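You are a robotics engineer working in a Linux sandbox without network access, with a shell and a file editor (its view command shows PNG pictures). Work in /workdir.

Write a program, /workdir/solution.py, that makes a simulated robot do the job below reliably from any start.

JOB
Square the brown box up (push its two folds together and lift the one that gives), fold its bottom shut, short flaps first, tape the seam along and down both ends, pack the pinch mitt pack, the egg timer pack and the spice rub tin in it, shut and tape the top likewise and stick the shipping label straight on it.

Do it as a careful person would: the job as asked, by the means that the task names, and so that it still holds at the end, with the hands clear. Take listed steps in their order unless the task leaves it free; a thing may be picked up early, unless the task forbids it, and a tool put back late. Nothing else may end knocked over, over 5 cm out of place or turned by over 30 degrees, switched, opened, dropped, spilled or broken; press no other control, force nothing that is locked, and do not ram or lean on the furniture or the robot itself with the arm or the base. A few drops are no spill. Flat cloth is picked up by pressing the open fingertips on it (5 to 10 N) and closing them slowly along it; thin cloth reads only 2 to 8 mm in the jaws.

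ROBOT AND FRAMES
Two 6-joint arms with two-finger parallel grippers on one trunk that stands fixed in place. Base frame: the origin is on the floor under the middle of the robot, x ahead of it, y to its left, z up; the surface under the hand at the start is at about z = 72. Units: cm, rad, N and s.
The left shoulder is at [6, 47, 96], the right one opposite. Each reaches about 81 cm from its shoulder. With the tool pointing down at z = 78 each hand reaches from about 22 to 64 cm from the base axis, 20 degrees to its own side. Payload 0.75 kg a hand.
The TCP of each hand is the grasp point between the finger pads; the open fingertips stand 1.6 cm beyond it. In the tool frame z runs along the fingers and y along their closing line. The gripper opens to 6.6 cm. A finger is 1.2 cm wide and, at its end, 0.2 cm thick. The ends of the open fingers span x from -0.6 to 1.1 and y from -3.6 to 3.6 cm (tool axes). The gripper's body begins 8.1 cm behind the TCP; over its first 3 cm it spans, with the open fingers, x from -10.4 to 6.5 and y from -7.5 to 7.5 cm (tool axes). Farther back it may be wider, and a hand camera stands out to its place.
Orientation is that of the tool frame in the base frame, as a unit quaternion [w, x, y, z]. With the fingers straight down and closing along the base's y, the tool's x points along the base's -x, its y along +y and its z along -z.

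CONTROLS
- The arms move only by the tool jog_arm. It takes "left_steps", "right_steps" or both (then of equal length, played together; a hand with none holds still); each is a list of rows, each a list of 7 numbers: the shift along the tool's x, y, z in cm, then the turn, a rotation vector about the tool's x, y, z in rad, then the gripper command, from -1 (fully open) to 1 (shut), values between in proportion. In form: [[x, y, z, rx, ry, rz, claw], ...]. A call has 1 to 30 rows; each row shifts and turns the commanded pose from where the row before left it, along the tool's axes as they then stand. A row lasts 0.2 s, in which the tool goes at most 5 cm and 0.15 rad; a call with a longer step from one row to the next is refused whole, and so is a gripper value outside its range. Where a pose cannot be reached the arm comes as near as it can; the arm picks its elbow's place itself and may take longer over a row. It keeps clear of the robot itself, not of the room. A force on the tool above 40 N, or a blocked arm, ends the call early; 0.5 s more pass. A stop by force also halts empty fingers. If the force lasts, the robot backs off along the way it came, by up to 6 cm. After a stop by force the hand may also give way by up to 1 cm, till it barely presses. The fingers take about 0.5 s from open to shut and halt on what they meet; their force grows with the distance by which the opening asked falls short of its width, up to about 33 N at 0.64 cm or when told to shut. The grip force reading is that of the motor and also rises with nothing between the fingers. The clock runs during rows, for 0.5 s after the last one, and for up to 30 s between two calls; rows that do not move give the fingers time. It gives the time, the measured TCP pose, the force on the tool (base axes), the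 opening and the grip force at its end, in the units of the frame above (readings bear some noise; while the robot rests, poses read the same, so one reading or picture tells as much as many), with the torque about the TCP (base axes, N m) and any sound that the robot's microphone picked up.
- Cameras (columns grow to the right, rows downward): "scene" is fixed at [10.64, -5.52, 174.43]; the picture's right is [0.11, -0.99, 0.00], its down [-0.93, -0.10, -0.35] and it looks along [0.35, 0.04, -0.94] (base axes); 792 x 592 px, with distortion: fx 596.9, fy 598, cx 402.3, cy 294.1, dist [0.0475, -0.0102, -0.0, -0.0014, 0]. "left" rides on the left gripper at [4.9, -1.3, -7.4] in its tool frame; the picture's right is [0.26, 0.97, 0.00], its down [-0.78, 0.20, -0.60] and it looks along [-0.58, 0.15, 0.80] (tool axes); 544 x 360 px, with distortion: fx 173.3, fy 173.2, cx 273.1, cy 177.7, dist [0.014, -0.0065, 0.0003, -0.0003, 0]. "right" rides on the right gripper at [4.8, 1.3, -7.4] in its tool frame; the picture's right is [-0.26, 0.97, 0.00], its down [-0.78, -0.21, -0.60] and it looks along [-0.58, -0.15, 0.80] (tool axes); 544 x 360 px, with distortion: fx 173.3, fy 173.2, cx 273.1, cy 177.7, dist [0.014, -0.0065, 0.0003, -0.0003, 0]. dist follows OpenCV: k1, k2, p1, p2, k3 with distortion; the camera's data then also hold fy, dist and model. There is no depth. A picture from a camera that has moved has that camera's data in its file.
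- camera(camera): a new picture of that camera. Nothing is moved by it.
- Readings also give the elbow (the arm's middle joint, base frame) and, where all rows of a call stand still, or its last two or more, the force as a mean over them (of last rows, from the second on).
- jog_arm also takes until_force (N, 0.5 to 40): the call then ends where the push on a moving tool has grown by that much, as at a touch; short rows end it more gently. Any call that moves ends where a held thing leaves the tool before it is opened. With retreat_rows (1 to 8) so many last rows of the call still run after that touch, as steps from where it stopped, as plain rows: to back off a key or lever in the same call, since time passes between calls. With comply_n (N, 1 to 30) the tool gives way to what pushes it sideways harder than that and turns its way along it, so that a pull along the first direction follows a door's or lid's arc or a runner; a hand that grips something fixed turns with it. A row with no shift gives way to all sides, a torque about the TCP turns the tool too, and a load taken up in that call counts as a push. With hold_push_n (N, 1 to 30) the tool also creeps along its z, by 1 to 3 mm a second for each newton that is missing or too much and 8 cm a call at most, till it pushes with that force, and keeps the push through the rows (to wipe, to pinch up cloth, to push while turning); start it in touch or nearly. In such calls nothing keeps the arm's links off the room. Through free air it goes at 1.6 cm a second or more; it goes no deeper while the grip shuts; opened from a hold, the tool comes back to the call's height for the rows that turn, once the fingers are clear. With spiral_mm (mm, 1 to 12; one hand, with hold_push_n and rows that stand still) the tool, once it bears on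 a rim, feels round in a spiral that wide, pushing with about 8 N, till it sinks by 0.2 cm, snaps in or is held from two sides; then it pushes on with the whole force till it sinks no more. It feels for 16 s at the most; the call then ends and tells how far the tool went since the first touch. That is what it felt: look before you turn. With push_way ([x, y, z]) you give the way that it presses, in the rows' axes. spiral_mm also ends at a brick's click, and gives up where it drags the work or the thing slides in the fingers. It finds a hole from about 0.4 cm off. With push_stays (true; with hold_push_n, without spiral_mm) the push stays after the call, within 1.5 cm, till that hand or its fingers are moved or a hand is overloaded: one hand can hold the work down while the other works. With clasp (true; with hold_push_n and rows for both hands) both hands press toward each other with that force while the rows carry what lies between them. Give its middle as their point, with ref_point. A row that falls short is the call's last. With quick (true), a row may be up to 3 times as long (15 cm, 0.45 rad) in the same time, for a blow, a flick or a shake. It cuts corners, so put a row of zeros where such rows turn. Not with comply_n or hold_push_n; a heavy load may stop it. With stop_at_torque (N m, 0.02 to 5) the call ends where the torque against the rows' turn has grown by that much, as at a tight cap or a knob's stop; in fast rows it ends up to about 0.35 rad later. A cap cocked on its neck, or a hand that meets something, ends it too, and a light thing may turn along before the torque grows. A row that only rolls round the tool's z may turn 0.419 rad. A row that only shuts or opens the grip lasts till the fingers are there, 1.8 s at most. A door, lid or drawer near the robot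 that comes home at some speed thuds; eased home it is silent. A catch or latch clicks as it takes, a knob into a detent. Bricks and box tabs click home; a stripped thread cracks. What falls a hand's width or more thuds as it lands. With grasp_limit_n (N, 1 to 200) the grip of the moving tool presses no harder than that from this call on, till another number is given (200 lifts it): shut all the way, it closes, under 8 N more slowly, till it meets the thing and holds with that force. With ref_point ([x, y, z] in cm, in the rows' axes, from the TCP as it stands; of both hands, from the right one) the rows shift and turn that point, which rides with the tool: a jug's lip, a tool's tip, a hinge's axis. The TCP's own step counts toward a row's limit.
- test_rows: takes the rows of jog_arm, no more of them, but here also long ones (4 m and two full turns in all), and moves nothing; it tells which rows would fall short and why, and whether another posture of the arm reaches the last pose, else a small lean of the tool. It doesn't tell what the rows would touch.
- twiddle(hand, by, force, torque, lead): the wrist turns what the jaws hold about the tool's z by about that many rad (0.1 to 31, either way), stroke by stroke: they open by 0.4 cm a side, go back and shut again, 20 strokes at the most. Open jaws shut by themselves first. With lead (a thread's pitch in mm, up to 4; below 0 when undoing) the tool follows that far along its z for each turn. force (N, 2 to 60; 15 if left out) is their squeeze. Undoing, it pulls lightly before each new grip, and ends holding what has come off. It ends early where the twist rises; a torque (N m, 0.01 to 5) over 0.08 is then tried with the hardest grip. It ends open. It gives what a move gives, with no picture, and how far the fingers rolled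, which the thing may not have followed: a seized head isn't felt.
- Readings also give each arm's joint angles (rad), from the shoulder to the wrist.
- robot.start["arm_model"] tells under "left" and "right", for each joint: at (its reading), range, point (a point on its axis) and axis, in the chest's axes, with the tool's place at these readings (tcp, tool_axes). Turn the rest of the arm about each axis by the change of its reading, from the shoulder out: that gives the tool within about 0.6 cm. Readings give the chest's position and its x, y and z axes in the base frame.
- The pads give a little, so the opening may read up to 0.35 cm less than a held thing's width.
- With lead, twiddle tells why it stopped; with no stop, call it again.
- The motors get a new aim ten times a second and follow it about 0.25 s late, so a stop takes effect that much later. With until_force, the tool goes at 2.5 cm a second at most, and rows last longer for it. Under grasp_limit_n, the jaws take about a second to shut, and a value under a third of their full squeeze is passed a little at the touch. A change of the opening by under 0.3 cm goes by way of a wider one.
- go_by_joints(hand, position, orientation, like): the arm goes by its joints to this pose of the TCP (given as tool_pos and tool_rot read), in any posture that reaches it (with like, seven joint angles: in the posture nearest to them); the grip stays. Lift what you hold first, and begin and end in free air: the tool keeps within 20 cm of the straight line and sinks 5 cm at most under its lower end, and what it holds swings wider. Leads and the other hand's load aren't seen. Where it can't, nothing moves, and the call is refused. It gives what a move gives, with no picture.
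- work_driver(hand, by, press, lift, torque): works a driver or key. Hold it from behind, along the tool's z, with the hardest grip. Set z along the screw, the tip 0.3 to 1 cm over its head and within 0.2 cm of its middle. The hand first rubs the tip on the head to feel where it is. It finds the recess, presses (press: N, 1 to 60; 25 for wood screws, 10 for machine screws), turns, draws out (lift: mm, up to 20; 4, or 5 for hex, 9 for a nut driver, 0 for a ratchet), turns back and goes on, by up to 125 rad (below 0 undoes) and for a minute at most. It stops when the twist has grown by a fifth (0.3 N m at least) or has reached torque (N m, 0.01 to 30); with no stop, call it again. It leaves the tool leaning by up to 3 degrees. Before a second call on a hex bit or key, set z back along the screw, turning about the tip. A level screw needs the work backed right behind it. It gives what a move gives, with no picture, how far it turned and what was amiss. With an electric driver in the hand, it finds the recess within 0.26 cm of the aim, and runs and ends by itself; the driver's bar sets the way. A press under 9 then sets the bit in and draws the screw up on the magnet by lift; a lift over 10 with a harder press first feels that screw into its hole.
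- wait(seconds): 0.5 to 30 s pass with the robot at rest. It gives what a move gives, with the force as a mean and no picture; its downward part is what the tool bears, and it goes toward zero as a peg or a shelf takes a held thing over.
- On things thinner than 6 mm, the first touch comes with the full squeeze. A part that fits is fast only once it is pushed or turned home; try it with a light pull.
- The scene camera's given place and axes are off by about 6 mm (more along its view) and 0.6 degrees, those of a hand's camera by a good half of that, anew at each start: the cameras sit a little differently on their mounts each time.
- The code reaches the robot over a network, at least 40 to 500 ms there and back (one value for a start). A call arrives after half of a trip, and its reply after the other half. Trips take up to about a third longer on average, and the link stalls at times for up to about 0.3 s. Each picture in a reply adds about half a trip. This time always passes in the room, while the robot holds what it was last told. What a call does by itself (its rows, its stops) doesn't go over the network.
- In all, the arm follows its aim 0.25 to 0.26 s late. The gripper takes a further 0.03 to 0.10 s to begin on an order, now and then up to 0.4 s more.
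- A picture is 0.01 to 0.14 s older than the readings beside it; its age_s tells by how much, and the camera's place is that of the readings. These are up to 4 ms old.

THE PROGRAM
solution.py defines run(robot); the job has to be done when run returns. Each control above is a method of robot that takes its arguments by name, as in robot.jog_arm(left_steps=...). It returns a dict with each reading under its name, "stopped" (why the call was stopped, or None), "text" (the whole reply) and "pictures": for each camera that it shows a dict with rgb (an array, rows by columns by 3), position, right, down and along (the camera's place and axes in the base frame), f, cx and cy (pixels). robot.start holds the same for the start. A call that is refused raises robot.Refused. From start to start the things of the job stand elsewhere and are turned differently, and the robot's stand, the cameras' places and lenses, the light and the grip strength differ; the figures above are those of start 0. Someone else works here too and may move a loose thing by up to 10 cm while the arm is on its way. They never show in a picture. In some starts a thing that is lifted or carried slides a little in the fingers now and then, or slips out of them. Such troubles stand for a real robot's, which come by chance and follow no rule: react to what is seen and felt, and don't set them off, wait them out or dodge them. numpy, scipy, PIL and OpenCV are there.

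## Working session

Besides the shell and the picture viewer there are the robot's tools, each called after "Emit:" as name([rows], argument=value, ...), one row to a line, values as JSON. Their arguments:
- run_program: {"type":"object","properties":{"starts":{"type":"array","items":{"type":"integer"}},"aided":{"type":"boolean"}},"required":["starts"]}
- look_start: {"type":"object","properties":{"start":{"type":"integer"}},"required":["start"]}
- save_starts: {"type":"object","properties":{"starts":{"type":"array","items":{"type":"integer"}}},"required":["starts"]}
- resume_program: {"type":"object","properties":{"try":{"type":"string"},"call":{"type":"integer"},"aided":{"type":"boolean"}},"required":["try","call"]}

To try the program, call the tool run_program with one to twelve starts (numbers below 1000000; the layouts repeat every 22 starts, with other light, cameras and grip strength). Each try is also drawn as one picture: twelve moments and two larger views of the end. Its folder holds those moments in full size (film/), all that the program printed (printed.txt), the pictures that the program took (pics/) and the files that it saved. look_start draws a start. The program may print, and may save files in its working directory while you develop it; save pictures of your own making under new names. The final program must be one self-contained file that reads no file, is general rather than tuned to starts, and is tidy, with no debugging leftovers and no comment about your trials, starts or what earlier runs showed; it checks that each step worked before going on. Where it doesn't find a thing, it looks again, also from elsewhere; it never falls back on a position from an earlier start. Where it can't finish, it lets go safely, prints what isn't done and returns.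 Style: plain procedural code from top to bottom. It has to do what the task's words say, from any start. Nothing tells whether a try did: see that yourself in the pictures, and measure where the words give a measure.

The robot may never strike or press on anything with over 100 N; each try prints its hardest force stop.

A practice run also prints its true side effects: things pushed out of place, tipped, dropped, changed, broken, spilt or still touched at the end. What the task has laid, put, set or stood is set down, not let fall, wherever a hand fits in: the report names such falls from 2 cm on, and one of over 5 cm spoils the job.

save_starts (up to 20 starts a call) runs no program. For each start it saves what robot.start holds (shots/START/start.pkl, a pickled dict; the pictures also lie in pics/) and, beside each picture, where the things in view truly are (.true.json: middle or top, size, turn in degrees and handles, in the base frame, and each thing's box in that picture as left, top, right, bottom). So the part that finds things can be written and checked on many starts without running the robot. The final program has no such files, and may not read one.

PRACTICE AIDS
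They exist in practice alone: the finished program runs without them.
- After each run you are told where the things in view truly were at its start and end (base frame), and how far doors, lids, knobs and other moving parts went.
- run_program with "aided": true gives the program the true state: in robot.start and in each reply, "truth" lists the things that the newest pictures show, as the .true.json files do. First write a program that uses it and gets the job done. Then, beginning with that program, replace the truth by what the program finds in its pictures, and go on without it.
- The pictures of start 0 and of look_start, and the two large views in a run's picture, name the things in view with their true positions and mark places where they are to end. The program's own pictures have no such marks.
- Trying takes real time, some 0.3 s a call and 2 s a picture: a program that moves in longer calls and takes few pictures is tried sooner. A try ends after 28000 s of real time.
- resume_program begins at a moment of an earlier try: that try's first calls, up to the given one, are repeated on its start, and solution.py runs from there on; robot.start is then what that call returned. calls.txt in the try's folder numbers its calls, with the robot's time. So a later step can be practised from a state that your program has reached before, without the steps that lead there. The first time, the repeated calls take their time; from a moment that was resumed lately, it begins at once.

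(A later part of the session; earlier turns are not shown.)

View /workdir/view/v.png

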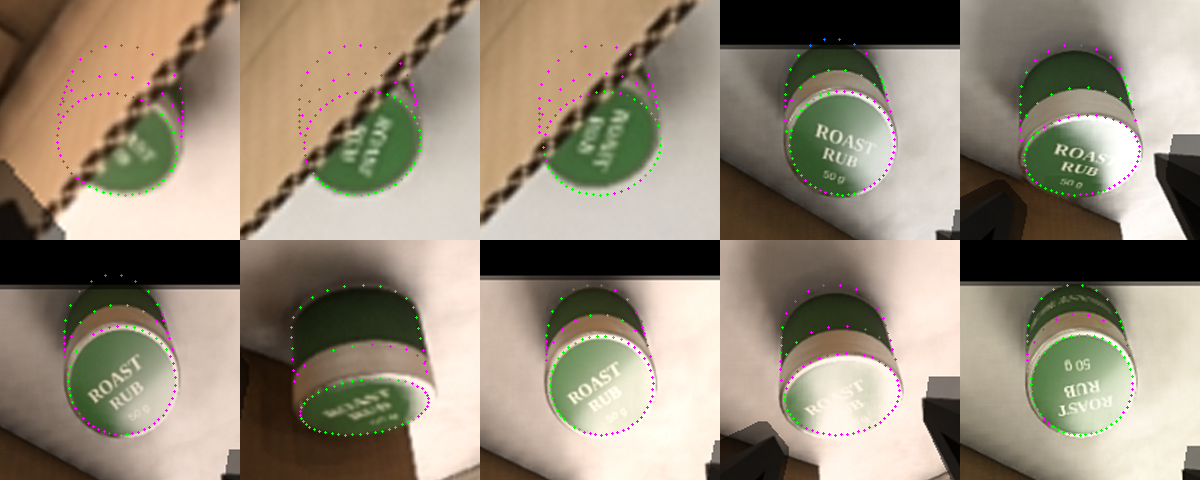

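```bash
cd /workdir && wc src/* && cat src/70_label.py
```

```text
   154    691   4472 src/10_geo.py
   253   1369  10655 src/20_move.py
   162   1037   7097 src/25_plan.py
   314   2127  15003 src/30_see.py
   176   1227   8802 src/35_things.py
    77    517   3640 src/37_boxsee.py
    83    507   3897 src/40_flat.py
    61    431   3215 src/45_survey.py
   233   1627  11905 src/50_square.py
   289   1765  12795 src/55_box.py
   301   1716  13023 src/60_gun.py
   144    818   6576 src/65_pack.py
    97    565   4358 src/70_label.py
    83    359   3115 src/90_run.py
  2427  14756 108553 total


# ---------------------------------------------------------------- the label

def label_grasp(point, heading, style):
    """The tool pose that pinches the near end of a label at a point, one finger above it and one below."""
    swing, side = style
    return at_tip(point, rz(heading) @ ry(np.radians(22)) @ frame(rz(np.radians(swing))[:, 0], UP * side))


def peeling_way(place, style):
    R, middle = standing(place, LABEL_HEIGHT)
    pinch = label_grasp(middle - R[:, 0] * 4.0, place[2], style)
    pulls = ((0, 0), (3, 1), (7, 3), (14, 8))
    return [shifted(pinch, -pinch[1][:, 2] * 5)] + [shifted(pinch, UP * up - R[:, 0] * back) for back, up in pulls]


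def label_spot(side):
    """The middle of the label on the right (-1) or the left (1) flap."""
    middle, _, across = box_axes(S['box'])
    return middle + across * side * 3.9 + UP * (RIMS['upright'] + 0.1)


def laying_way(side, style):
    """Tool poses that lower the label's held end while its far end rests on the box."""
    along = box_axes(S['box'])[1]
    return [label_grasp(label_spot(side) + along * (5.7 - np.sqrt(10.1 ** 2 - h * h)) + UP * h, S['box'][2], style)
            for h in (7, 6, 5, 4, 3, 2, 1, 0.6)]


def take_label():
    """Pinches the label's free end with the left hand, peels it off the feeder and holds it over the box."""
    park('right')
    place = look_for('label', 'left', find_label, S['label'], 12)
    note_label(place)
    styles = [(swing, side) for swing in (-30, -38, -45, -20, -53) for side in (1, -1)]
    style, q = choose('left', lambda style: peeling_way(place, style) + laying_way(0, style), styles, ['label', 'box'], 2.6)
    way = peeling_way(place, style)
    travel('left', q, 2.6)
    settle('left')
    seen = find_label([look('left')], place, 12)
    if seen is not None and np.hypot(*(seen - place)[:2]) > 3:
        raise Trouble('the label has been moved')
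    move(left=way[1], step=0.8)
    settle('left')
    set_grip('left', 0)
    move(left=way[2:4], step=0.5)
    move(left=way[4], step=1)
    side = -1 if ease('left', laying_way(-1, style))[0] > 0.3 else 1
    move(left=laying_way(side, style)[0], step=2)
    _, along, across = box_axes(S['box'])
    patch = V(*[tip('left') + along * a + across * b - UP * 0.45 * a for a in range(1, 8) for b in range(-2, 3)])
    cam = watch('right', label_spot(side) + UP * 3, 20, -90)
    white = np.mean(sample((1 - CARD(cam)).astype(np.float32) * bright(cam), project(cam, patch)))
    note('   label in hand', white, gap('left'))
    if white < 0.35:
        raise Trouble('the label is not in the hand')
    p, R = aim('left')
    S['held']['left'], S['label side'], S['label style'] = (patch - p) @ R, side, style


def stick_label():
    """Lays the label along the box and presses it on with the right hand."""
    if S['goes']:
        find_box((S['box'], S['stance']))
    spot, (_, along, across) = label_spot(S['label side']), box_axes(S['box'])

    def dab(ahead, height):
        return at_tip(spot + along * ahead + UP * height, frame(leaning(across, 25), along))

    def stuck(place):
        return drawn(LABEL_EDGES, *standing(place, spot[2] - TABLE))

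    if 'left' in S['held']:
        way = laying_way(S['label side'], S['label style'])
        travel('left', way[0])
        check_box_unmoved()
        settle('left')
        forget_load('left')
        move(left=way[1:], step=0.4)
    travel('right', dab(2.5, 5), 2.4)
    settle('right')
    press_down('right', dab(2.5, 0), 7)
    if gap('left') < 0.5:
        set_grip('left', 1.0)
        move(left=shifted(aim('left'), -along * 4 + UP * 0.8), step=0.3)
        move(left=shifted(aim('left'), -along * 2 + across * 16 + UP * 8), step=1.5)
    park('left')
    for last, ahead in ((2.5, 0), (0, -3.4), (-3.4, 3.4)):
        move(right=[dab(last, 2), dab(ahead, 2)], step=1)
        press_down('right', dab(ahead, 0), 7)
    move(right=dab(3.4, 8), step=1)
    cams = [watch('right', spot, 18, -90), look('scene')]
    place, match = refined(cams, stuck, bright, search(cams, stuck, bright, V(*spot[:2], S['box'][2]), 4, turns(24, 4), 0.5))
    told('label', place, match, contrast(cams, stuck(place), bright), *(place[:2] - spot[:2]), np.degrees(place[2] - S['box'][2]))
    if match < 0.5 or abs(place[2] - S['box'][2]) > np.radians(8):
        raise Trouble('the label is not straight on the box')
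```

```bash
cd /workdir && cat src/25_plan.py src/20_move.py
```

```text
# ---------------------------------------------------------------- keeping clear of things

def hand_points(hand, opening):
    """Points on the outside of the gripper, in tool axes."""
    half = opening / 2
    one_side = [(x + (x_base - x) * t, half + thick * t, 1.6 - 7.1 * t) for t in (0, 0.25, 0.5, 0.75, 1)
                for x, x_base in ((-0.35, -2.3), (0.85, 3.3)) for thick in (0, 2.2)]
    one_side += [(-2, 7.5, -8.1), (2, 7.5, -8.1), (-2, 7.5, -11), (2, 7.5, -11), (-2, 3.7, -8.1), (2, 3.7, -8.1),
                (4.5, 3, -10.5), (-10.4, 2.2, -11.8), (-8.5, 2.2, -10), (-6, 2.2, -12), (-7.5, 2.2, -15.5),
                (3, 3, -15), (-3, 3, -15), (3, 3.5, -21), (-3, 3.5, -21)]
    lens = [(x, SIDE[hand] * y, z) for x, y, z in ((6.5, 1.3, -8), (5, 1.3, -6.9), (5.5, 2.6, -8), (5.5, 0, -8))]
    return np.vstack([one_side, V(*one_side) * V(1, -1, 1), lens])


def arm_cloud(hand, q, opening=None):
    """Points on the gripper, on what it holds and under the forearm."""
    elbow, wrist = arm_points(hand, q)[:2]
    p, R = true_pose(hand, q)
    points = hand_points(hand, S['grip'][hand] if opening is None else opening)
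    points = np.vstack([points, S['held'].get(hand, np.zeros((0, 3)))])
    return np.vstack([points @ R.T + p, [elbow + (wrist - elbow) * t - 3.5 * UP for t in (0.3, 0.55, 0.8)]])


def block(middle, size, R=np.eye(3)):
    return V(*middle), R, V(*size) / 2


def clearance(points, blocks):
    """The least distance of any point from any block; below zero where one is inside."""
    least = np.inf
    for middle, R, half in blocks:
        d = np.abs((points - middle) @ R) - half
        least = min(least, (np.linalg.norm(np.maximum(d, 0), axis=1) + np.minimum(d.max(1), 0)).min())
    return least


def room(without=()):
    return [one for name, blocks in S['room'].items() if name not in without for one in blocks]


def other_arm(hand):
    """Blocks around the other hand and its forearm."""
    other = HANDS[hand == 'left']
    elbow, wrist, p, R = arm_points(other, S['aim'][other])
    blocks = [block(p + R @ V(0.3, 0, -3), (5, S['grip'][other] + 4, 9), R), block(p + R @ V(1.5, 0, -9.5), (9, 15, 4), R),
              block(p + R @ V(-3.5, 0, -13), (14, 6, 6), R), block(p + R @ V(0, 0, -19), (7, 7, 8), R),
              block((elbow + wrist) / 2, (7, 7, 30), frame(wrist - elbow, np.cross(UP, wrist - elbow)))]
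    if other in S['held']:
        low, high = S['held'][other].min(0), S['held'][other].max(0)
        blocks.append(block(p + R @ (low + high) / 2, high - low, R))
    return blocks


def pointing(hand, p, target, roll=0.0):
    """Joint angles that put the tool at p, pointing at a target, with this angle of the last joint."""
    z = unit(target - p)
    for q in sorted(postures(hand, p, frame(z, V(0.3, 1, 0.1))), key=lambda q: abs(q[3])):
        q[5] = roll
        if allowed(q, 0.1):
            return q
    return None


def raised(hand, q, by):
    p, R = true_pose(hand, q)
    back = unit((shoulder(hand) - p) * V(1, 1, 0))
    for draw in (0, 0.5, 1):
        up = joints_for(hand, (p + (UP + draw * back) * by, R), q)
        if allowed(up):
            return up
    return q


def ease(hand, way, blocks=(), opening=None):
    """How easily an arm follows a list of tool poses (below 0: not at all), and from which joint angles."""
    rows = [way[0]] + straight({hand: way[0]}, {hand: way}, 3.0, 0.12)[hand]
    best = (-np.inf, None)
    for q in joints_for(hand, way[0]):
        path = follow(hand, rows, q)
        if path is not None:
            path = np.array(path)
            spare = np.minimum(path - Q_LOW, Q_HIGH - path).min(0)
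            score = min(1, np.abs(path[:, 4]).min() / 0.45, spare.min() / 0.2, (path[:, 2].min() - CRANK) / 0.4)
            if blocks:
                score = min(score, clearance(np.vstack([arm_cloud(hand, q, opening) for q in path]), blocks) / 2)
            best = max(best, (score - 0.02 * np.abs(path[:, 3]).mean(), q), key=lambda entry: entry[0])
    return best


def best_option(hand, way_for, options, without=(), opening=None):
    """The ease of the option whose way the arm follows best, that option, and the joint angles to begin from."""
    best, blocks = (0, None, None), room(without)
    for option in options:
        score, q = ease(hand, way_for(option), blocks, opening)
        if score > best[0] + (0.05 if best[2] is not None else 0):
            best = score, option, q
        if score > 0.9:
            break
    return best


def choose(hand, *plan):
    score, option, q = best_option(hand, *plan)
    note('   choose', hand, (round(score, 2), option))
    if q is None:
        raise Trouble('the %s hand has no way to do the next step' % hand)
    return option, q


def both(way):
    """The arguments of move for a function that gives each hand's way."""
    return {hand: way(hand) for hand in HANDS}


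def from_above(tool, height=9):
    return [shifted(tool, UP * height), tool]


def travel(hand, goal, opening=None, margin=2.5):
    """Takes a hand through free air to a tool pose or to joint angles, by the joints and clear of things.

    If the other hand has only been taking a picture, it gets out of the way first.
    """
    watcher, S['watcher'] = S['watcher'], None
    if watcher not in (None, hand):
        park(watcher)
    if opening is not None and hand not in S['held']:
        S['grip'][hand] = opening
    start, obstacles = S['aim'][hand], [*S['room'].values(), other_arm(hand)]
    goals = joints_for(hand, goal) if isinstance(goal, tuple) else [goal] * (goal is not None)
    if not goals:
        raise Trouble('a place is out of the %s hand\'s reach' % hand)
    end = min(goals, key=lambda q: np.abs(q - start).sum() + abs(q[3]))

    def gaps(path):
        cloud = np.vstack([arm_cloud(hand, q) for q in path])
        return V(*[clearance(cloud, blocks) for blocks in obstacles])

    need = np.minimum(margin, gaps([start, end]) - 0.3)
    routes = [[]] + [[raised(hand, start, by), raised(hand, end, by)] for by in (5, 10, 18)]
    for x, y, z in ((32, 22, 106), (30, 36, 108), (32, 28, 116)):
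        p = V(x, -y * SIDE[hand], z)
        via = pointing(hand, p, p - UP, (start[5] + end[5]) / 2)
        if via is not None:
            routes += [[via], [raised(hand, start, 10), via, raised(hand, end, 10)]]
    best = (-np.inf, None)
    for route in routes:
        stops = [start] + route + [end]
        path = [q for a, b in zip(stops, stops[1:]) for q in joint_line(hand, a, b)]
        best = max(best, ((gaps(path) - need).min(), path), key=lambda entry: entry[0])
        if best[0] >= 0:
            break
    tight(hand, best[0], dict(zip([*S['room'], 'arm'], zip(gaps([end]), gaps(best[1])))))
    if (gaps(best[1]) < np.minimum(need, 0.5) - 0.7).any():
        raise Trouble('the %s hand finds no free way' % hand)
    if run_joints(hand, best[1]) and run_joints(hand, joint_line(hand, S['aim'][hand], end)):
        raise Trouble('the %s hand was stopped on its way' % hand)


def park(hand):
    p = V(30, -34 * SIDE[hand], 104)
    travel(hand, pointing(hand, p, p - UP))
# ---------------------------------------------------------------- motion

def begin(robot):
    S.update({'put back': {}}, robot=robot, reading=robot.start, grip={}, aim={}, sent={}, held={}, weight={}, rips=0, watcher=None,
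             drift={hand: np.zeros(6) for hand in HANDS}, bias={hand: np.zeros(6) for hand in HANDS},
             error={'left': np.zeros(18), 'right': np.zeros(18), 'scene': np.zeros(6)},
             room={'table': [block((60, 0, TABLE - 10), (200, 300, 20))], 'bench': [block((0, 0, 73), (39, 130, 21))],
                   'leaflet': [block((76, -20, 85), (30, 70, 28))]})
    for hand in HANDS:
        take_stock(hand)
        S['grip'][hand] = 6.6


def read_pose(hand):
    w, x, y, z = S['reading'][hand + '_tool_rot']
    return V(*S['reading'][hand + '_tool_pos']), Rotation.from_quat([x, y, z, w]).as_matrix()


def joints(hand):
    """The measured joint angles, refined by the finer reading of the tool's pose."""
    q = np.delete(S['reading'][hand + '_joint angles'], 2)
    fine = nearest_posture(hand, *read_pose(hand), q)
    return fine if fine is not None and np.abs(fine - q).max() < 0.03 else q


def pose(hand):
    return true_pose(hand, joints(hand))


def aim(hand):
    return true_pose(hand, S['aim'][hand])


def tip(hand, y=0.0):
    p, R = pose(hand)
    return p + R @ V(0.25, y, 1.6)


def gap(hand):
    return S['reading'][hand + '_finger_gap']


def force(hand):
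    return V(*S['reading'].get(hand + '_mean force', S['reading'][hand + '_ft_force']))


def between(a, b, share):
    return a[0] + (b[0] - a[0]) * share, a[1] @ rot(rotvec(a[1].T @ b[1]) * share)


def follow(hand, tools, q):
    """Joint angles along a run of tool poses, or None where the arm cannot keep to it."""
    path = []
    for tool in tools:
        new = joints_for(hand, tool, q)
        if not allowed(new) or np.abs(new - q).max() > 0.9:
            return None
        path.append(new)
        q = new
    return path


def straight(start, ways, step, twist):
    """Rows along straight lines through each hand's waypoints; the hands pass their waypoints together."""
    rows, last = {hand: [] for hand in ways}, dict(start)
    for i in range(max(len(way) for way in ways.values())):
        goal = {hand: way[min(i, len(way) - 1)] for hand, way in ways.items()}
        n = max(max(np.linalg.norm(goal[h][0] - last[h][0]) / step,
                    np.linalg.norm(rotvec(last[h][1].T @ goal[h][1])) / twist) for h in ways)
        n = max(1, int(np.ceil(n - 1e-6)))
        for hand in ways:
            rows[hand] += [between(last[hand], goal[hand], k / n) for k in range(1, n + 1)]
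        last = goal
    return rows


def give(hand, q, point, push):
    """How far the joints give way when a point (in tool axes) pushes with this force."""
    def place(q):
        p, R = forward(hand, q)
        return p + R @ point

    return V(*[(place(q + 1e-3 * e) - place(q)) @ push for e in np.eye(6)]) * 10 / STIFFNESS


def pressing(hand, tool, point, push):
    """The pose to aim at so that the tool rests at a pose while a point of it pushes with this force."""
    q = joints_for(hand, tool, S['aim'][hand])
    if q is None:
        raise Trouble('a place is out of the %s hand\'s reach' % hand)
    return true_pose(hand, q + give(hand, q, tool[1].T @ (point - tool[0]), push))


def order_for(hand, q, drift):
    """The pose to command so that the soft joints come to rest at q, against their weight and friction."""
    def energy(q):
        elbow, wrist, p = arm_points(hand, q)[:3]
        return (0.43 * elbow[2] + 0.24 * wrist[2] + 0.26 * p[2]) / 30

    sag = V(0, 1, 0.88, 1, 1, 0) * V(*[energy(q) - energy(q + 1e-3 * e) for e in np.eye(6)]) / 1e-3
    friction = V(0.1, 0.14 + 0.62 * abs(sag[1]), 0.38, 0.15, 0.16, 0.12)
    load = give(hand, q, *S['weight'][hand]) if hand in S['weight'] else 0
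    return forward(hand, q + S['bias'][hand] + load + np.radians(friction * drift - sag))


def take_stock(hand, push=np.zeros(3)):
    """Takes the hand to be aimed where it is, while its fingertips push with this force."""
    S['aim'][hand], S['bias'][hand] = joints(hand), give(hand, joints(hand), V(0, 0, 1.6), push)
    S['sent'][hand] = order_for(hand, S['aim'][hand], S['drift'][hand])


def orders_along(hand, path):
    """The poses to command along a joint path, and the way that each joint last moved."""
    orders, last, drift = [], S['aim'][hand], S['drift'][hand]
    for q in path:
        drift = np.clip(drift + (q - last) / 0.002, -1, 1)
        orders.append((order_for(hand, q, drift), drift))
        last = q
    return orders


def play(paths, rest=1, **options):
    """Runs joint paths as rows of jog_arm. Returns why it stopped early, or None."""
    count = max(len(path) for path in paths.values()) + rest
    paths = {hand: list(path) + [path[-1]] * (count - len(path)) for hand, path in paths.items()}
    orders = {hand: orders_along(hand, path) for hand, path in paths.items()}
    plan, last = [], S['sent']
    for i in range(count):
        goal = {hand: orders[hand][i][0] for hand in paths}
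        parts = straight(last, {hand: [goal[hand]] for hand in paths}, 4.95, 0.149)
        plan += [(i, dict(zip(parts, part))) for part in zip(*parts.values())]
        last = goal
    size = int(np.ceil(len(plan) / np.ceil(len(plan) / 30)))
    for first in range(0, len(plan), size):
        part, rows = plan[first:first + size], {}
        lines = {hand: [S['sent'][hand]] + [goal[hand] for _, goal in part] for hand in paths}
        for hand, line in lines.items():
            claw = float(np.clip(1 - S['grip'][hand] / 3.3, -1, 1))
            rows[hand + '_steps'] = [[*map(float, R0.T @ (p - p0)), *map(float, rotvec(R0.T @ R)), claw]
                                     for (p0, R0), (p, R) in zip(line, line[1:])]
        S['reading'] = S['robot'].jog_arm(**rows, **options)
        S['rips'] += sum(line.count('rip') for line in S['reading']['text'].splitlines() if line.startswith('heard'))
        stopped = S['reading']['stopped']
        if 'out of reach' in S['reading']['text']:
            stopped = stopped or 'fell short'
        for hand, line in lines.items():
            if stopped:
                S['drift'][hand] = np.zeros(6)
                take_stock(hand)
            else:
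                S['sent'][hand], S['drift'][hand] = line[-1], orders[hand][part[-1][0]][1]
                S['aim'][hand] = nearest_posture(hand, *forward(hand, paths[hand][part[-1][0]]), joints(hand))
        if stopped:
            return stopped
    return None


def move(left=None, right=None, step=3.0, twist=0.12, grips=None, rest=1, **options):
    """Moves one hand or both along straight lines to a tool pose, or through a list of them."""
    S['grip'].update(grips or {})
    ways = {hand: way if isinstance(way, list) else [way]
            for hand, way in (('left', left), ('right', right)) if way is not None}
    for hand in grips or {}:
        ways.setdefault(hand, [aim(hand)])
    rows = straight({hand: aim(hand) for hand in ways}, ways, step, twist)
    paths = {hand: follow(hand, rows[hand], S['aim'][hand]) for hand in ways}
    for hand in ways:
        if paths[hand] is None:
            raise Trouble('the %s hand cannot follow its way' % hand)
    stopped = play(paths, rest, **options)
    if stopped and not options:
        raise Trouble('a move was stopped: %s' % stopped)
    return stopped


def set_grip(hand, opening, rest=3, **options):
    S['grip'][hand] = opening
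    return play({hand: [S['aim'][hand]]}, rest, **options)


def joint_line(hand, start, goal):
    """Evenly spaced joint angles from start to goal, no row longer than jog_arm takes."""
    fine = [forward(hand, start + (goal - start) * k / 12) for k in range(13)]
    need = max(max(np.linalg.norm(b[0] - a[0]) / 4.2, np.linalg.norm(rotvec(a[1].T @ b[1])) / 0.135)
               for a, b in zip(fine, fine[1:]))
    n = int(max(12 * need, np.abs(goal - start).max() / 0.2)) + 1
    return [start + (goal - start) * k / n for k in range(1, n + 1)]


def run_joints(hand, path):
    """Runs one hand's joint path; a stretch where the wrist is nearly straight is left to go_by_joints."""
    bends = np.abs([q[4] for q in path])
    straight_wrist = np.flatnonzero(bends < 0.3)
    if not len(straight_wrist):
        return play({hand: path})
    first = straight_wrist[0]
    last = min([i for i in range(first, len(path)) if bends[i] >= 0.3] + [len(path) - 1])
    stopped = play({hand: path[:first] or [S['aim'][hand]]}, rest=0)
    if stopped:
        return stopped
    (p, R), drift = orders_along(hand, path[first:last + 1])[-1]
    S['reading'] = S['robot'].go_by_joints(hand=hand, position=p.tolist(), like=np.insert(path[last], 2, 0).tolist(),
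                                           orientation=np.roll(Rotation.from_matrix(R).as_quat(), 1).tolist())
    S['aim'][hand], S['sent'][hand], S['drift'][hand] = path[last], (p, R), drift
    if S['reading']['stopped']:
        take_stock(hand)
        return S['reading']['stopped']
    return run_joints(hand, path[last + 1:]) if path[last + 1:] else None


def settle(*hands, within=0.2, tries=2):
    """Takes up what is left of the lag of hands that touch nothing."""
    goals = {hand: aim(hand) for hand in hands}
    for _ in range(tries):
        off = [hand for hand, (p, R) in goals.items()
               if np.linalg.norm(p - pose(hand)[0]) > within or np.linalg.norm(rotvec(R @ pose(hand)[1].T)) > 0.015]
        for hand in off:
            take_stock(hand)
        if not off:
            return
        move(**{hand: goals[hand] for hand in off}, step=1.5)


def bear_up(*hands, gain=0.8, reach=3.3):
    """Commands each hand farther on by what its load has held it back, up to a reach that limits the force."""
    for hand in hands:
        q = S['aim'][hand]
        bias = S['bias'][hand] + gain * (q - joints(hand))
        arm = np.linalg.norm((aim(hand)[0] - shoulder(hand))[:2])
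        most = V(reach / arm, 0.0, 0.0, 0.02, 0.0, 0.02)
        S['bias'][hand] = np.clip(bias, -most, most)


def relax(*hands):
    for hand in hands:
        S['bias'][hand] = np.zeros(6)


def forget_load(hand):
    for record in ('held', 'weight', 'put back'):
        S[record].pop(hand, None)


def check_grip(hand, what, least, most):
    if not least < gap(hand) < most:
        raise Trouble('the %s is not properly in the %s hand' % (what, hand))


def touch(hand, by, newtons=6.0, step=0.4):
    """Shifts a hand slowly until it meets something. Tells whether it did."""
    return move(**{hand: shifted(aim(hand), by)}, step=step, until_force=newtons) is not None
```

```bash
cd /workdir && cat dev/t51.py dev/dry.py dev/dryall dev/mk.sh; cat src/65_pack.py src/90_run.py
```

```text
exec(open('/workdir/dev/dry.py').read())
for st in map(int,sys.argv[1:]): dry_all(st)
exec(open('/workdir/dev/load.py').read())
import traceback
exec(open('/workdir/src/50_square.py').read().replace('if not 29 < span < 38','if False'))
LAY=pickle.load(open('/workdir/dev/layouts.pkl','rb')); SC=[]; H={'n':0}
def show(*a,**k): pass
state=th=checkpoint=check_unmoved=check_grip=look=show
def note(*a,**k):
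    if a and a[0]=='   choose': SC.append('%s%.1f'%(a[1][0],a[2][0]))
    if a and a[0]=='   place': SC.append('P%.1f(%g,%g,%g)'%(a[1],*a[2],a[3]))
    if a and a[0]=='   berth': SC.append('B%.1f>%.1f(%g,%g,%.0f)'%(a[4],a[3],*a[1][:2],a[2]))
    if a and a[0]=='   relay': SC.append('R%.1f'%a[2][0])
def play(paths,rest=1,**o):
    for h,p in paths.items(): S['aim'][h]=nearest_posture(h,*forward(h,p[-1]),p[-1])
def run_joints(h,path): S['aim'][h]=path[-1]
def joints(h): return S['aim'][h] if h in S['aim'] else np.delete(S['reading'][h+'_joint angles'],2)
def find_flat(c,near,*a): return near if 'box' in S else V(*CUR['flat'])
def find_gun(c,near,*a): return V(*CUR['gun'])
def find_label(c,near,*a): return V(*CUR['label'])
def find_tray(c,near,*a): return V(*CUR['tray'])
def find_leaflet(c,near,*a): return V(*CUR['leaflet'])
def find_thing(c,near,span,name): return S.get(name,V(*CUR[name]))
def fit_box(cams,numbers,stance,most): return 0.9,numbers,stance
def camera_against_flat(c,p): return dict(name=CAM[0])
CAM=['scene']
def look(n): CAM[0]=n
def refined(c,sh,t,start,*a): return start,1
H['truth']={}
def tight(hand, slack, G):
    x = {k: V(*v).round(1).tolist() for k, v in G.items() if min(v) < 0.8}
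    if x or slack < -0.5: SC.append('T(%s %.1f %s %s)'%(hand[0], slack, x, traceback.extract_stack()[-3].name))
def contrast(*a): return 1
check_box_unmoved=show
exec(open('/workdir/src/60_gun.py').read().replace('if missing < 1.2','if True'))
exec(open('/workdir/src/70_label.py').read().replace('white = np','white = 1 or np').replace('place, match = refined(cams, stuck, bright, search(','place, match = (V(0,0,S["box"][2]),1) or (cams,(').replace('told(','0 and told('))
_dt=draw_tape
def draw_tape(p,t): _dt(p,t); return {1,2,3}
_begin=begin
exec(open('/workdir/src/90_run.py').read())
def calibrate(v,p): return p
def dry(st=0):
    global CUR; CUR=LAY[st]
    r=fake(st); r.start.setdefault('right_wrist_torque',[0,0,0]); r.wait=lambda **k: None; r.Refused=KeyboardInterrupt; S['goes']=0
def dry_all(st,first=0,last=99):
    dry(st); out=[]; t=time.time()
    for i,(what,step) in enumerate(STEPS[:last+1]):
        del SC[:]
        try: step()
        except Trouble as e:
            tb=traceback.extract_tb(sys.exc_info()[2]); out.append('%d:%s !! %s @ %s'%(i,' '.join(SC),e,[(f.name,f.lineno) for f in tb[1:-1]])); break
        low=[s for s in SC if s[0] not in 'lr' or float(s[1:])<0.55]
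        if low: out.append('%d:%s'%(i,' '.join(low)))
    print(st,'%.0fs'%(time.time()-t),' | '.join(out),flush=True)
#!/bin/bash
cd /workdir; export OMP_NUM_THREADS=1 OPENBLAS_NUM_THREADS=1
timeout 550 python3 dev/t51.py 0 1 2 3 4 5 6 7 8 9 10 > /tmp/a.txt 2>&1 &  timeout 550 python3 dev/t51.py 11 12 13 14 15 16 17 18 19 20 21 > /tmp/b.txt 2>&1; wait; cat /tmp/a.txt /tmp/b.txt | sed -E 's/ \| [0-9]+:P(1\.[0-9]|0\.[89])\([^)]*\)//g; s/ \| 1[0-2]:R0\.[5-9]//g' | cut -c1-420
#!/bin/bash
# mk.sh first last patience [checkpoint.pkl] [experiment.py]
cd /workdir; cat src/*.py dev/harness.py $5 > solution.py
echo "FIRST, LAST, PATIENCE = $1, $2, $3" >> solution.py
if [ -n "$4" ]; then echo "RESUME = '/workdir/$4'" >> solution.py; python3 -c "import pickle; print('call', pickle.load(open('$4','rb'))[0])"; else echo "RESUME = None" >> solution.py; fi
python3 -m py_compile solution.py


# ---------------------------------------------------------------- packing

# Where each thing goes: how far across the box, how high, and the hand's lean. They stay clear of the short flaps' swing.
BERTHS = {'spice rub tin': (-3.8, 0.6, 29), 'egg timer pack': (3.8, 0.6, 28), 'pinch mitt pack': (-0.3, 4.5, 8)}


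def thing_points(name, place):
    grid = V(*[(x, y, z) for x in (-0.5, 0, 0.5) for y in (-0.5, 0, 0.5) for z in (0, 1)])
    return grid * SIZES[name] @ rz(place[2]).T + place[[0, 1, 3]]


def in_box(place):
    return bool((np.abs((place - S['box'][:4])[:2] @ rz(S['box'][2])[:2, :2]) < (LONG, WIDE)).all())


def thing_grasp(name, place, lean):
    """The tool pose that holds a thing by its long sides, the hand leaning toward the thing's heading."""
    toward = rz(place[2])[:, 0]
    return at_tip(V(place[0], place[1], place[3] + SIZES[name][2] - 2.1), frame(leaning(-toward, lean), np.cross(toward, UP)))


def best_grasp(hand, name, place, leans):
    """The ease of the best way for a hand to take a thing, the turn of the thing's heading for it, and the hand's lean."""
    blocks = room([name])
    return max((ease(hand, from_above(thing_grasp(name, place + V(0, 0, by, 0), lean)), blocks, 6.6)[0] - 0.002 * abs(lean), by, lean)
               for by in np.radians(range(0, 360, 30 if 'tin' in name else 180)) for lean in leans)


def take_thing(hand, name, lean):
    """Picks a thing up, with this lean of the hand."""
    by = V(0, 0, 0, 0)

    def above(place):
        note_thing(name, place)
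        score, by[2], _ = best_grasp(hand, name, place, [lean])
        if score <= 0:
            raise Trouble('the %s hand cannot get at the %s' % (hand, name))
        return ease(hand, from_above(thing_grasp(name, place + by, lean)), room([name]), 6.6)[1], 6.6

    place = hover_over(name, hand, above, find_thing, S[name], name) + by
    tool = thing_grasp(name, place, lean)
    move(**{hand: shifted(tool, UP * 3.5)}, step=1.5)
    settle(hand, within=0.12)
    check_unmoved(name, thing_shape(name, creases=False), TONES[name], place, [hand], -1)
    move(**{hand: tool}, step=1)
    set_grip(hand, 0)
    show('at thing', [hand])
    check_grip(hand, name, SIZES[name][1] - 0.7, SIZES[name][1] + 0.3)
    del S['room'][name]
    S['held'][hand] = (thing_points(name, place) - tool[0]) @ tool[1]
    S['put back'][hand] = lambda: set_thing(hand, name, place, lean)
    move(**{hand: shifted(tool, UP * 8)}, step=1.5)
    check_grip(hand, name, SIZES[name][1] - 0.7, SIZES[name][1] + 0.3)


def set_thing(hand, name, place, lean, height=9):
    """Sets the held thing down, coming from a height."""
    way = from_above(thing_grasp(name, place + V(0, 0, 0, 0.15), lean), height)
    travel(hand, ease(hand, way)[1])
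    settle(hand)
    check_grip(hand, name, SIZES[name][1] - 0.7, SIZES[name][1] + 0.3)
    if in_box(place):
        check_box_unmoved()
    move(**{hand: shifted(way[1], UP * 1.5)}, step=1.5)
    move(**{hand: way[1]}, step=0.5, until_force=20)
    show('set', [hand])
    forget_load(hand)
    set_grip(hand, 6.6)
    note_thing(name, place)
    move(**{hand: way[0]}, step=1.5)


def relay_plan(hand, name):
    """How easily a hand can set a thing down where the right takes it well, that place, and the hand's lean."""
    blocks, best = room([name]), (0, None, None)
    leans = {lean: best_grasp(hand, name, S[name], [lean])[0] for lean in (0, 15, 30, 42, -15, 55, -30)}
    if max(leans.values()) <= 0.03:
        return best
    for x, y in sorted(itertools.product(range(30, 52, 3), range(-15, 13, 3)), key=lambda p: np.hypot(p[0] - 36, p[1] + 2)):
        for heading in np.radians(range(0, 360, 30)):
            spot = V(x, y, heading, TABLE)
            on_table = cv2.pointPolygonTest(S['known table'], (x, y), True) > 4
            if not on_table or clearance(thing_points(name, spot), room([name, 'table'])) < 1.5:
                continue
            takes = best_grasp('right', name, spot, [BERTHS[name][2]])[0]
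            for lean, picks in leans.items():
                if min(takes, picks) > best[0] + 0.03:
                    sets = ease(hand, from_above(thing_grasp(name, spot, lean)), blocks, 6.6)[0]
                    best = max(best, (min(takes, picks, sets), spot, lean), key=lambda entry: entry[0])
        if best[0] > min(0.48, max(leans.values()) - 0.04):
            break
    note('   relay', name, best)
    return best


def berth(name, box):
    """A thing's place in the box. The hand leans toward the box's middle."""
    middle, _, across = box_axes(box)
    side, height, _ = BERTHS[name]
    return V(*(middle + across * side)[:2], box[2] - np.sign(side) * np.pi / 2, TABLE + height)


def make_room_to_pack():
    """Slides the open box to the right, so that things can be passed from hand to hand on the table beside it."""
    def ease_at(place):
        ways = [from_above(thing_grasp(name, berth(name, place), BERTHS[name][2]), 21 - BERTHS[name][1]) for name in BERTHS]
        return min(ease('right', way, room(['box']), 6.6)[0] + 0.3 for way in ways)

    if S['goes']:
        find_box((S['box'], S['stance']))
    tray = footprint(S['tray'], TRAY[0] / 2, TRAY[0] / 2, TRAY[1] / 2)[:, 1].min()
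    wanted = min(tray - 27, -17, *[S[name][1] - 20 for name in SIZES if name in S['room']])
    bring_box(best_place(V(38, wanted, 0), (36, 38), range(-32, -14), (0,), ease_at, 3.5), 2, 6)


def put_in(name):
    """Puts a thing in the box; if the right hand cannot take it well where it stands, it is set down elsewhere first."""
    lean = BERTHS[name][2]
    direct = best_grasp('right', name, S[name], [lean])[0]
    if direct < 0.45:
        (score, spot, first_lean), hand = max(((relay_plan(hand, name), hand) for hand in HANDS), key=lambda plan: plan[0][0])
        if score > max(direct, 0):
            park(HANDS[hand == 'left'])
            take_thing(hand, name, first_lean)
            set_thing(hand, name, spot, first_lean)
    park('left')
    take_thing('right', name, lean)
    set_thing('right', name, berth(name, S['box']), lean, 21 - BERTHS[name][1])
    state('packed', 'right', 'scene')
    told(name, S[name])
    if contrast([look('right')], thing_shape(name, creases=False)(S[name]), TONES[name]) < 0.25:
        raise Trouble('the %s does not show in the box' % name)


def pack(name):
    if S['goes']:
        note_thing(name, look_for(name, 'left' if S[name][1] > 0 else 'right', find_thing, S[name], 14, name))
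    if not in_box(S[name]):
        if S['goes']:
            make_room_to_pack()
        put_in(name)
    del S['room'][name]


# ---------------------------------------------------------------- the job

STEPS = (('find the flat box', measure_arms),
         ('find the other things', find_everything),
         ('square the box up', open_box),
         ('stand the box upside down', stand_upside_down),
         ('fold the short bottom flaps', fold_short_flaps),
         ('fold the long bottom flaps', fold_long_flaps),
         ('tape the bottom', tape_seam),
         ('turn the box on its end', stand_on_end),
         ('stand the box upright', stand_upright),
         ('make room for packing', make_room_to_pack),
         ('pack the spice rub tin', lambda: pack('spice rub tin')),
         ('pack the egg timer pack', lambda: pack('egg timer pack')),
         ('pack the pinch mitt pack', lambda: pack('pinch mitt pack')),
         ('fold the short top flaps', fold_short_flaps),
         ('fold the long top flaps', fold_long_flaps),
         ('tape the top', tape_seam),
         ('peel the label off', take_label),
         ('stick the label on', stick_label))


def succeeds(action):
    """Runs an action and tells whether it went through; prints what was amiss."""
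    try:
        action()
    except Exception as trouble:
        print('Trouble:', trouble)
        note('TROUBLE', H['n'], type(trouble).__name__, trouble, [(f.name, f.lineno) for f in traceback.extract_tb(sys.exc_info()[2])[2:]])
        return False
    return True


def draw_back(hand):
    """Opens a hand that carries nothing, and takes it back and up from what it touches."""
    take_stock(hand)
    if hand in S['put back'] and gap(hand) < 0.5:
        forget_load(hand)
    if hand not in S['held']:
        set_grip(hand, min(6.6, gap(hand) + 1.5))
    p, R = aim(hand)
    back = p - R[:, 2] * 3 * (hand not in S['held']) + UP * 2
    for goal in (back + UP * 10, back + UP * 5, back):
        if follow(hand, straight({hand: (p, R)}, {hand: [(goal, R)]}, 1.5, 0.1)[hand], S['aim'][hand]):
            return move(**{hand: [(back, R), (goal, R)]}, step=1.5)


def back_off():
    """Gets both hands clear and puts back what they hold."""
    for hand in HANDS:
        succeeds(lambda: draw_back(hand))
    for hand in sorted(HANDS, key=lambda hand: hand in S['put back']):
        for _ in range(2):
            succeeds(S['put back'].get(hand, lambda: None))
        succeeds(lambda: park(hand))


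def let_go(hand):
    """Lowers what a hand still holds until it rests on something, and lets go of it."""
    touch(hand, UP * (TABLE + 1 - tip(hand)[2]), 5)
    forget_load(hand)
    set_grip(hand, 6.6)
    draw_back(hand)
    park(hand)


def run(robot):
    begin(robot)
    for number, (what, step) in enumerate(STEPS):
        for S['goes'] in range(3):
            if succeeds(step):
                break
            back_off()
        else:
            for hand in list(S['held']):
                succeeds(lambda: let_go(hand))
            print('Not done:', '; '.join(what for what, _ in STEPS[number:]))
            return
    for hand in HANDS:
        succeeds(lambda: park(hand))
    print('The box is packed, taped and labelled.')
```

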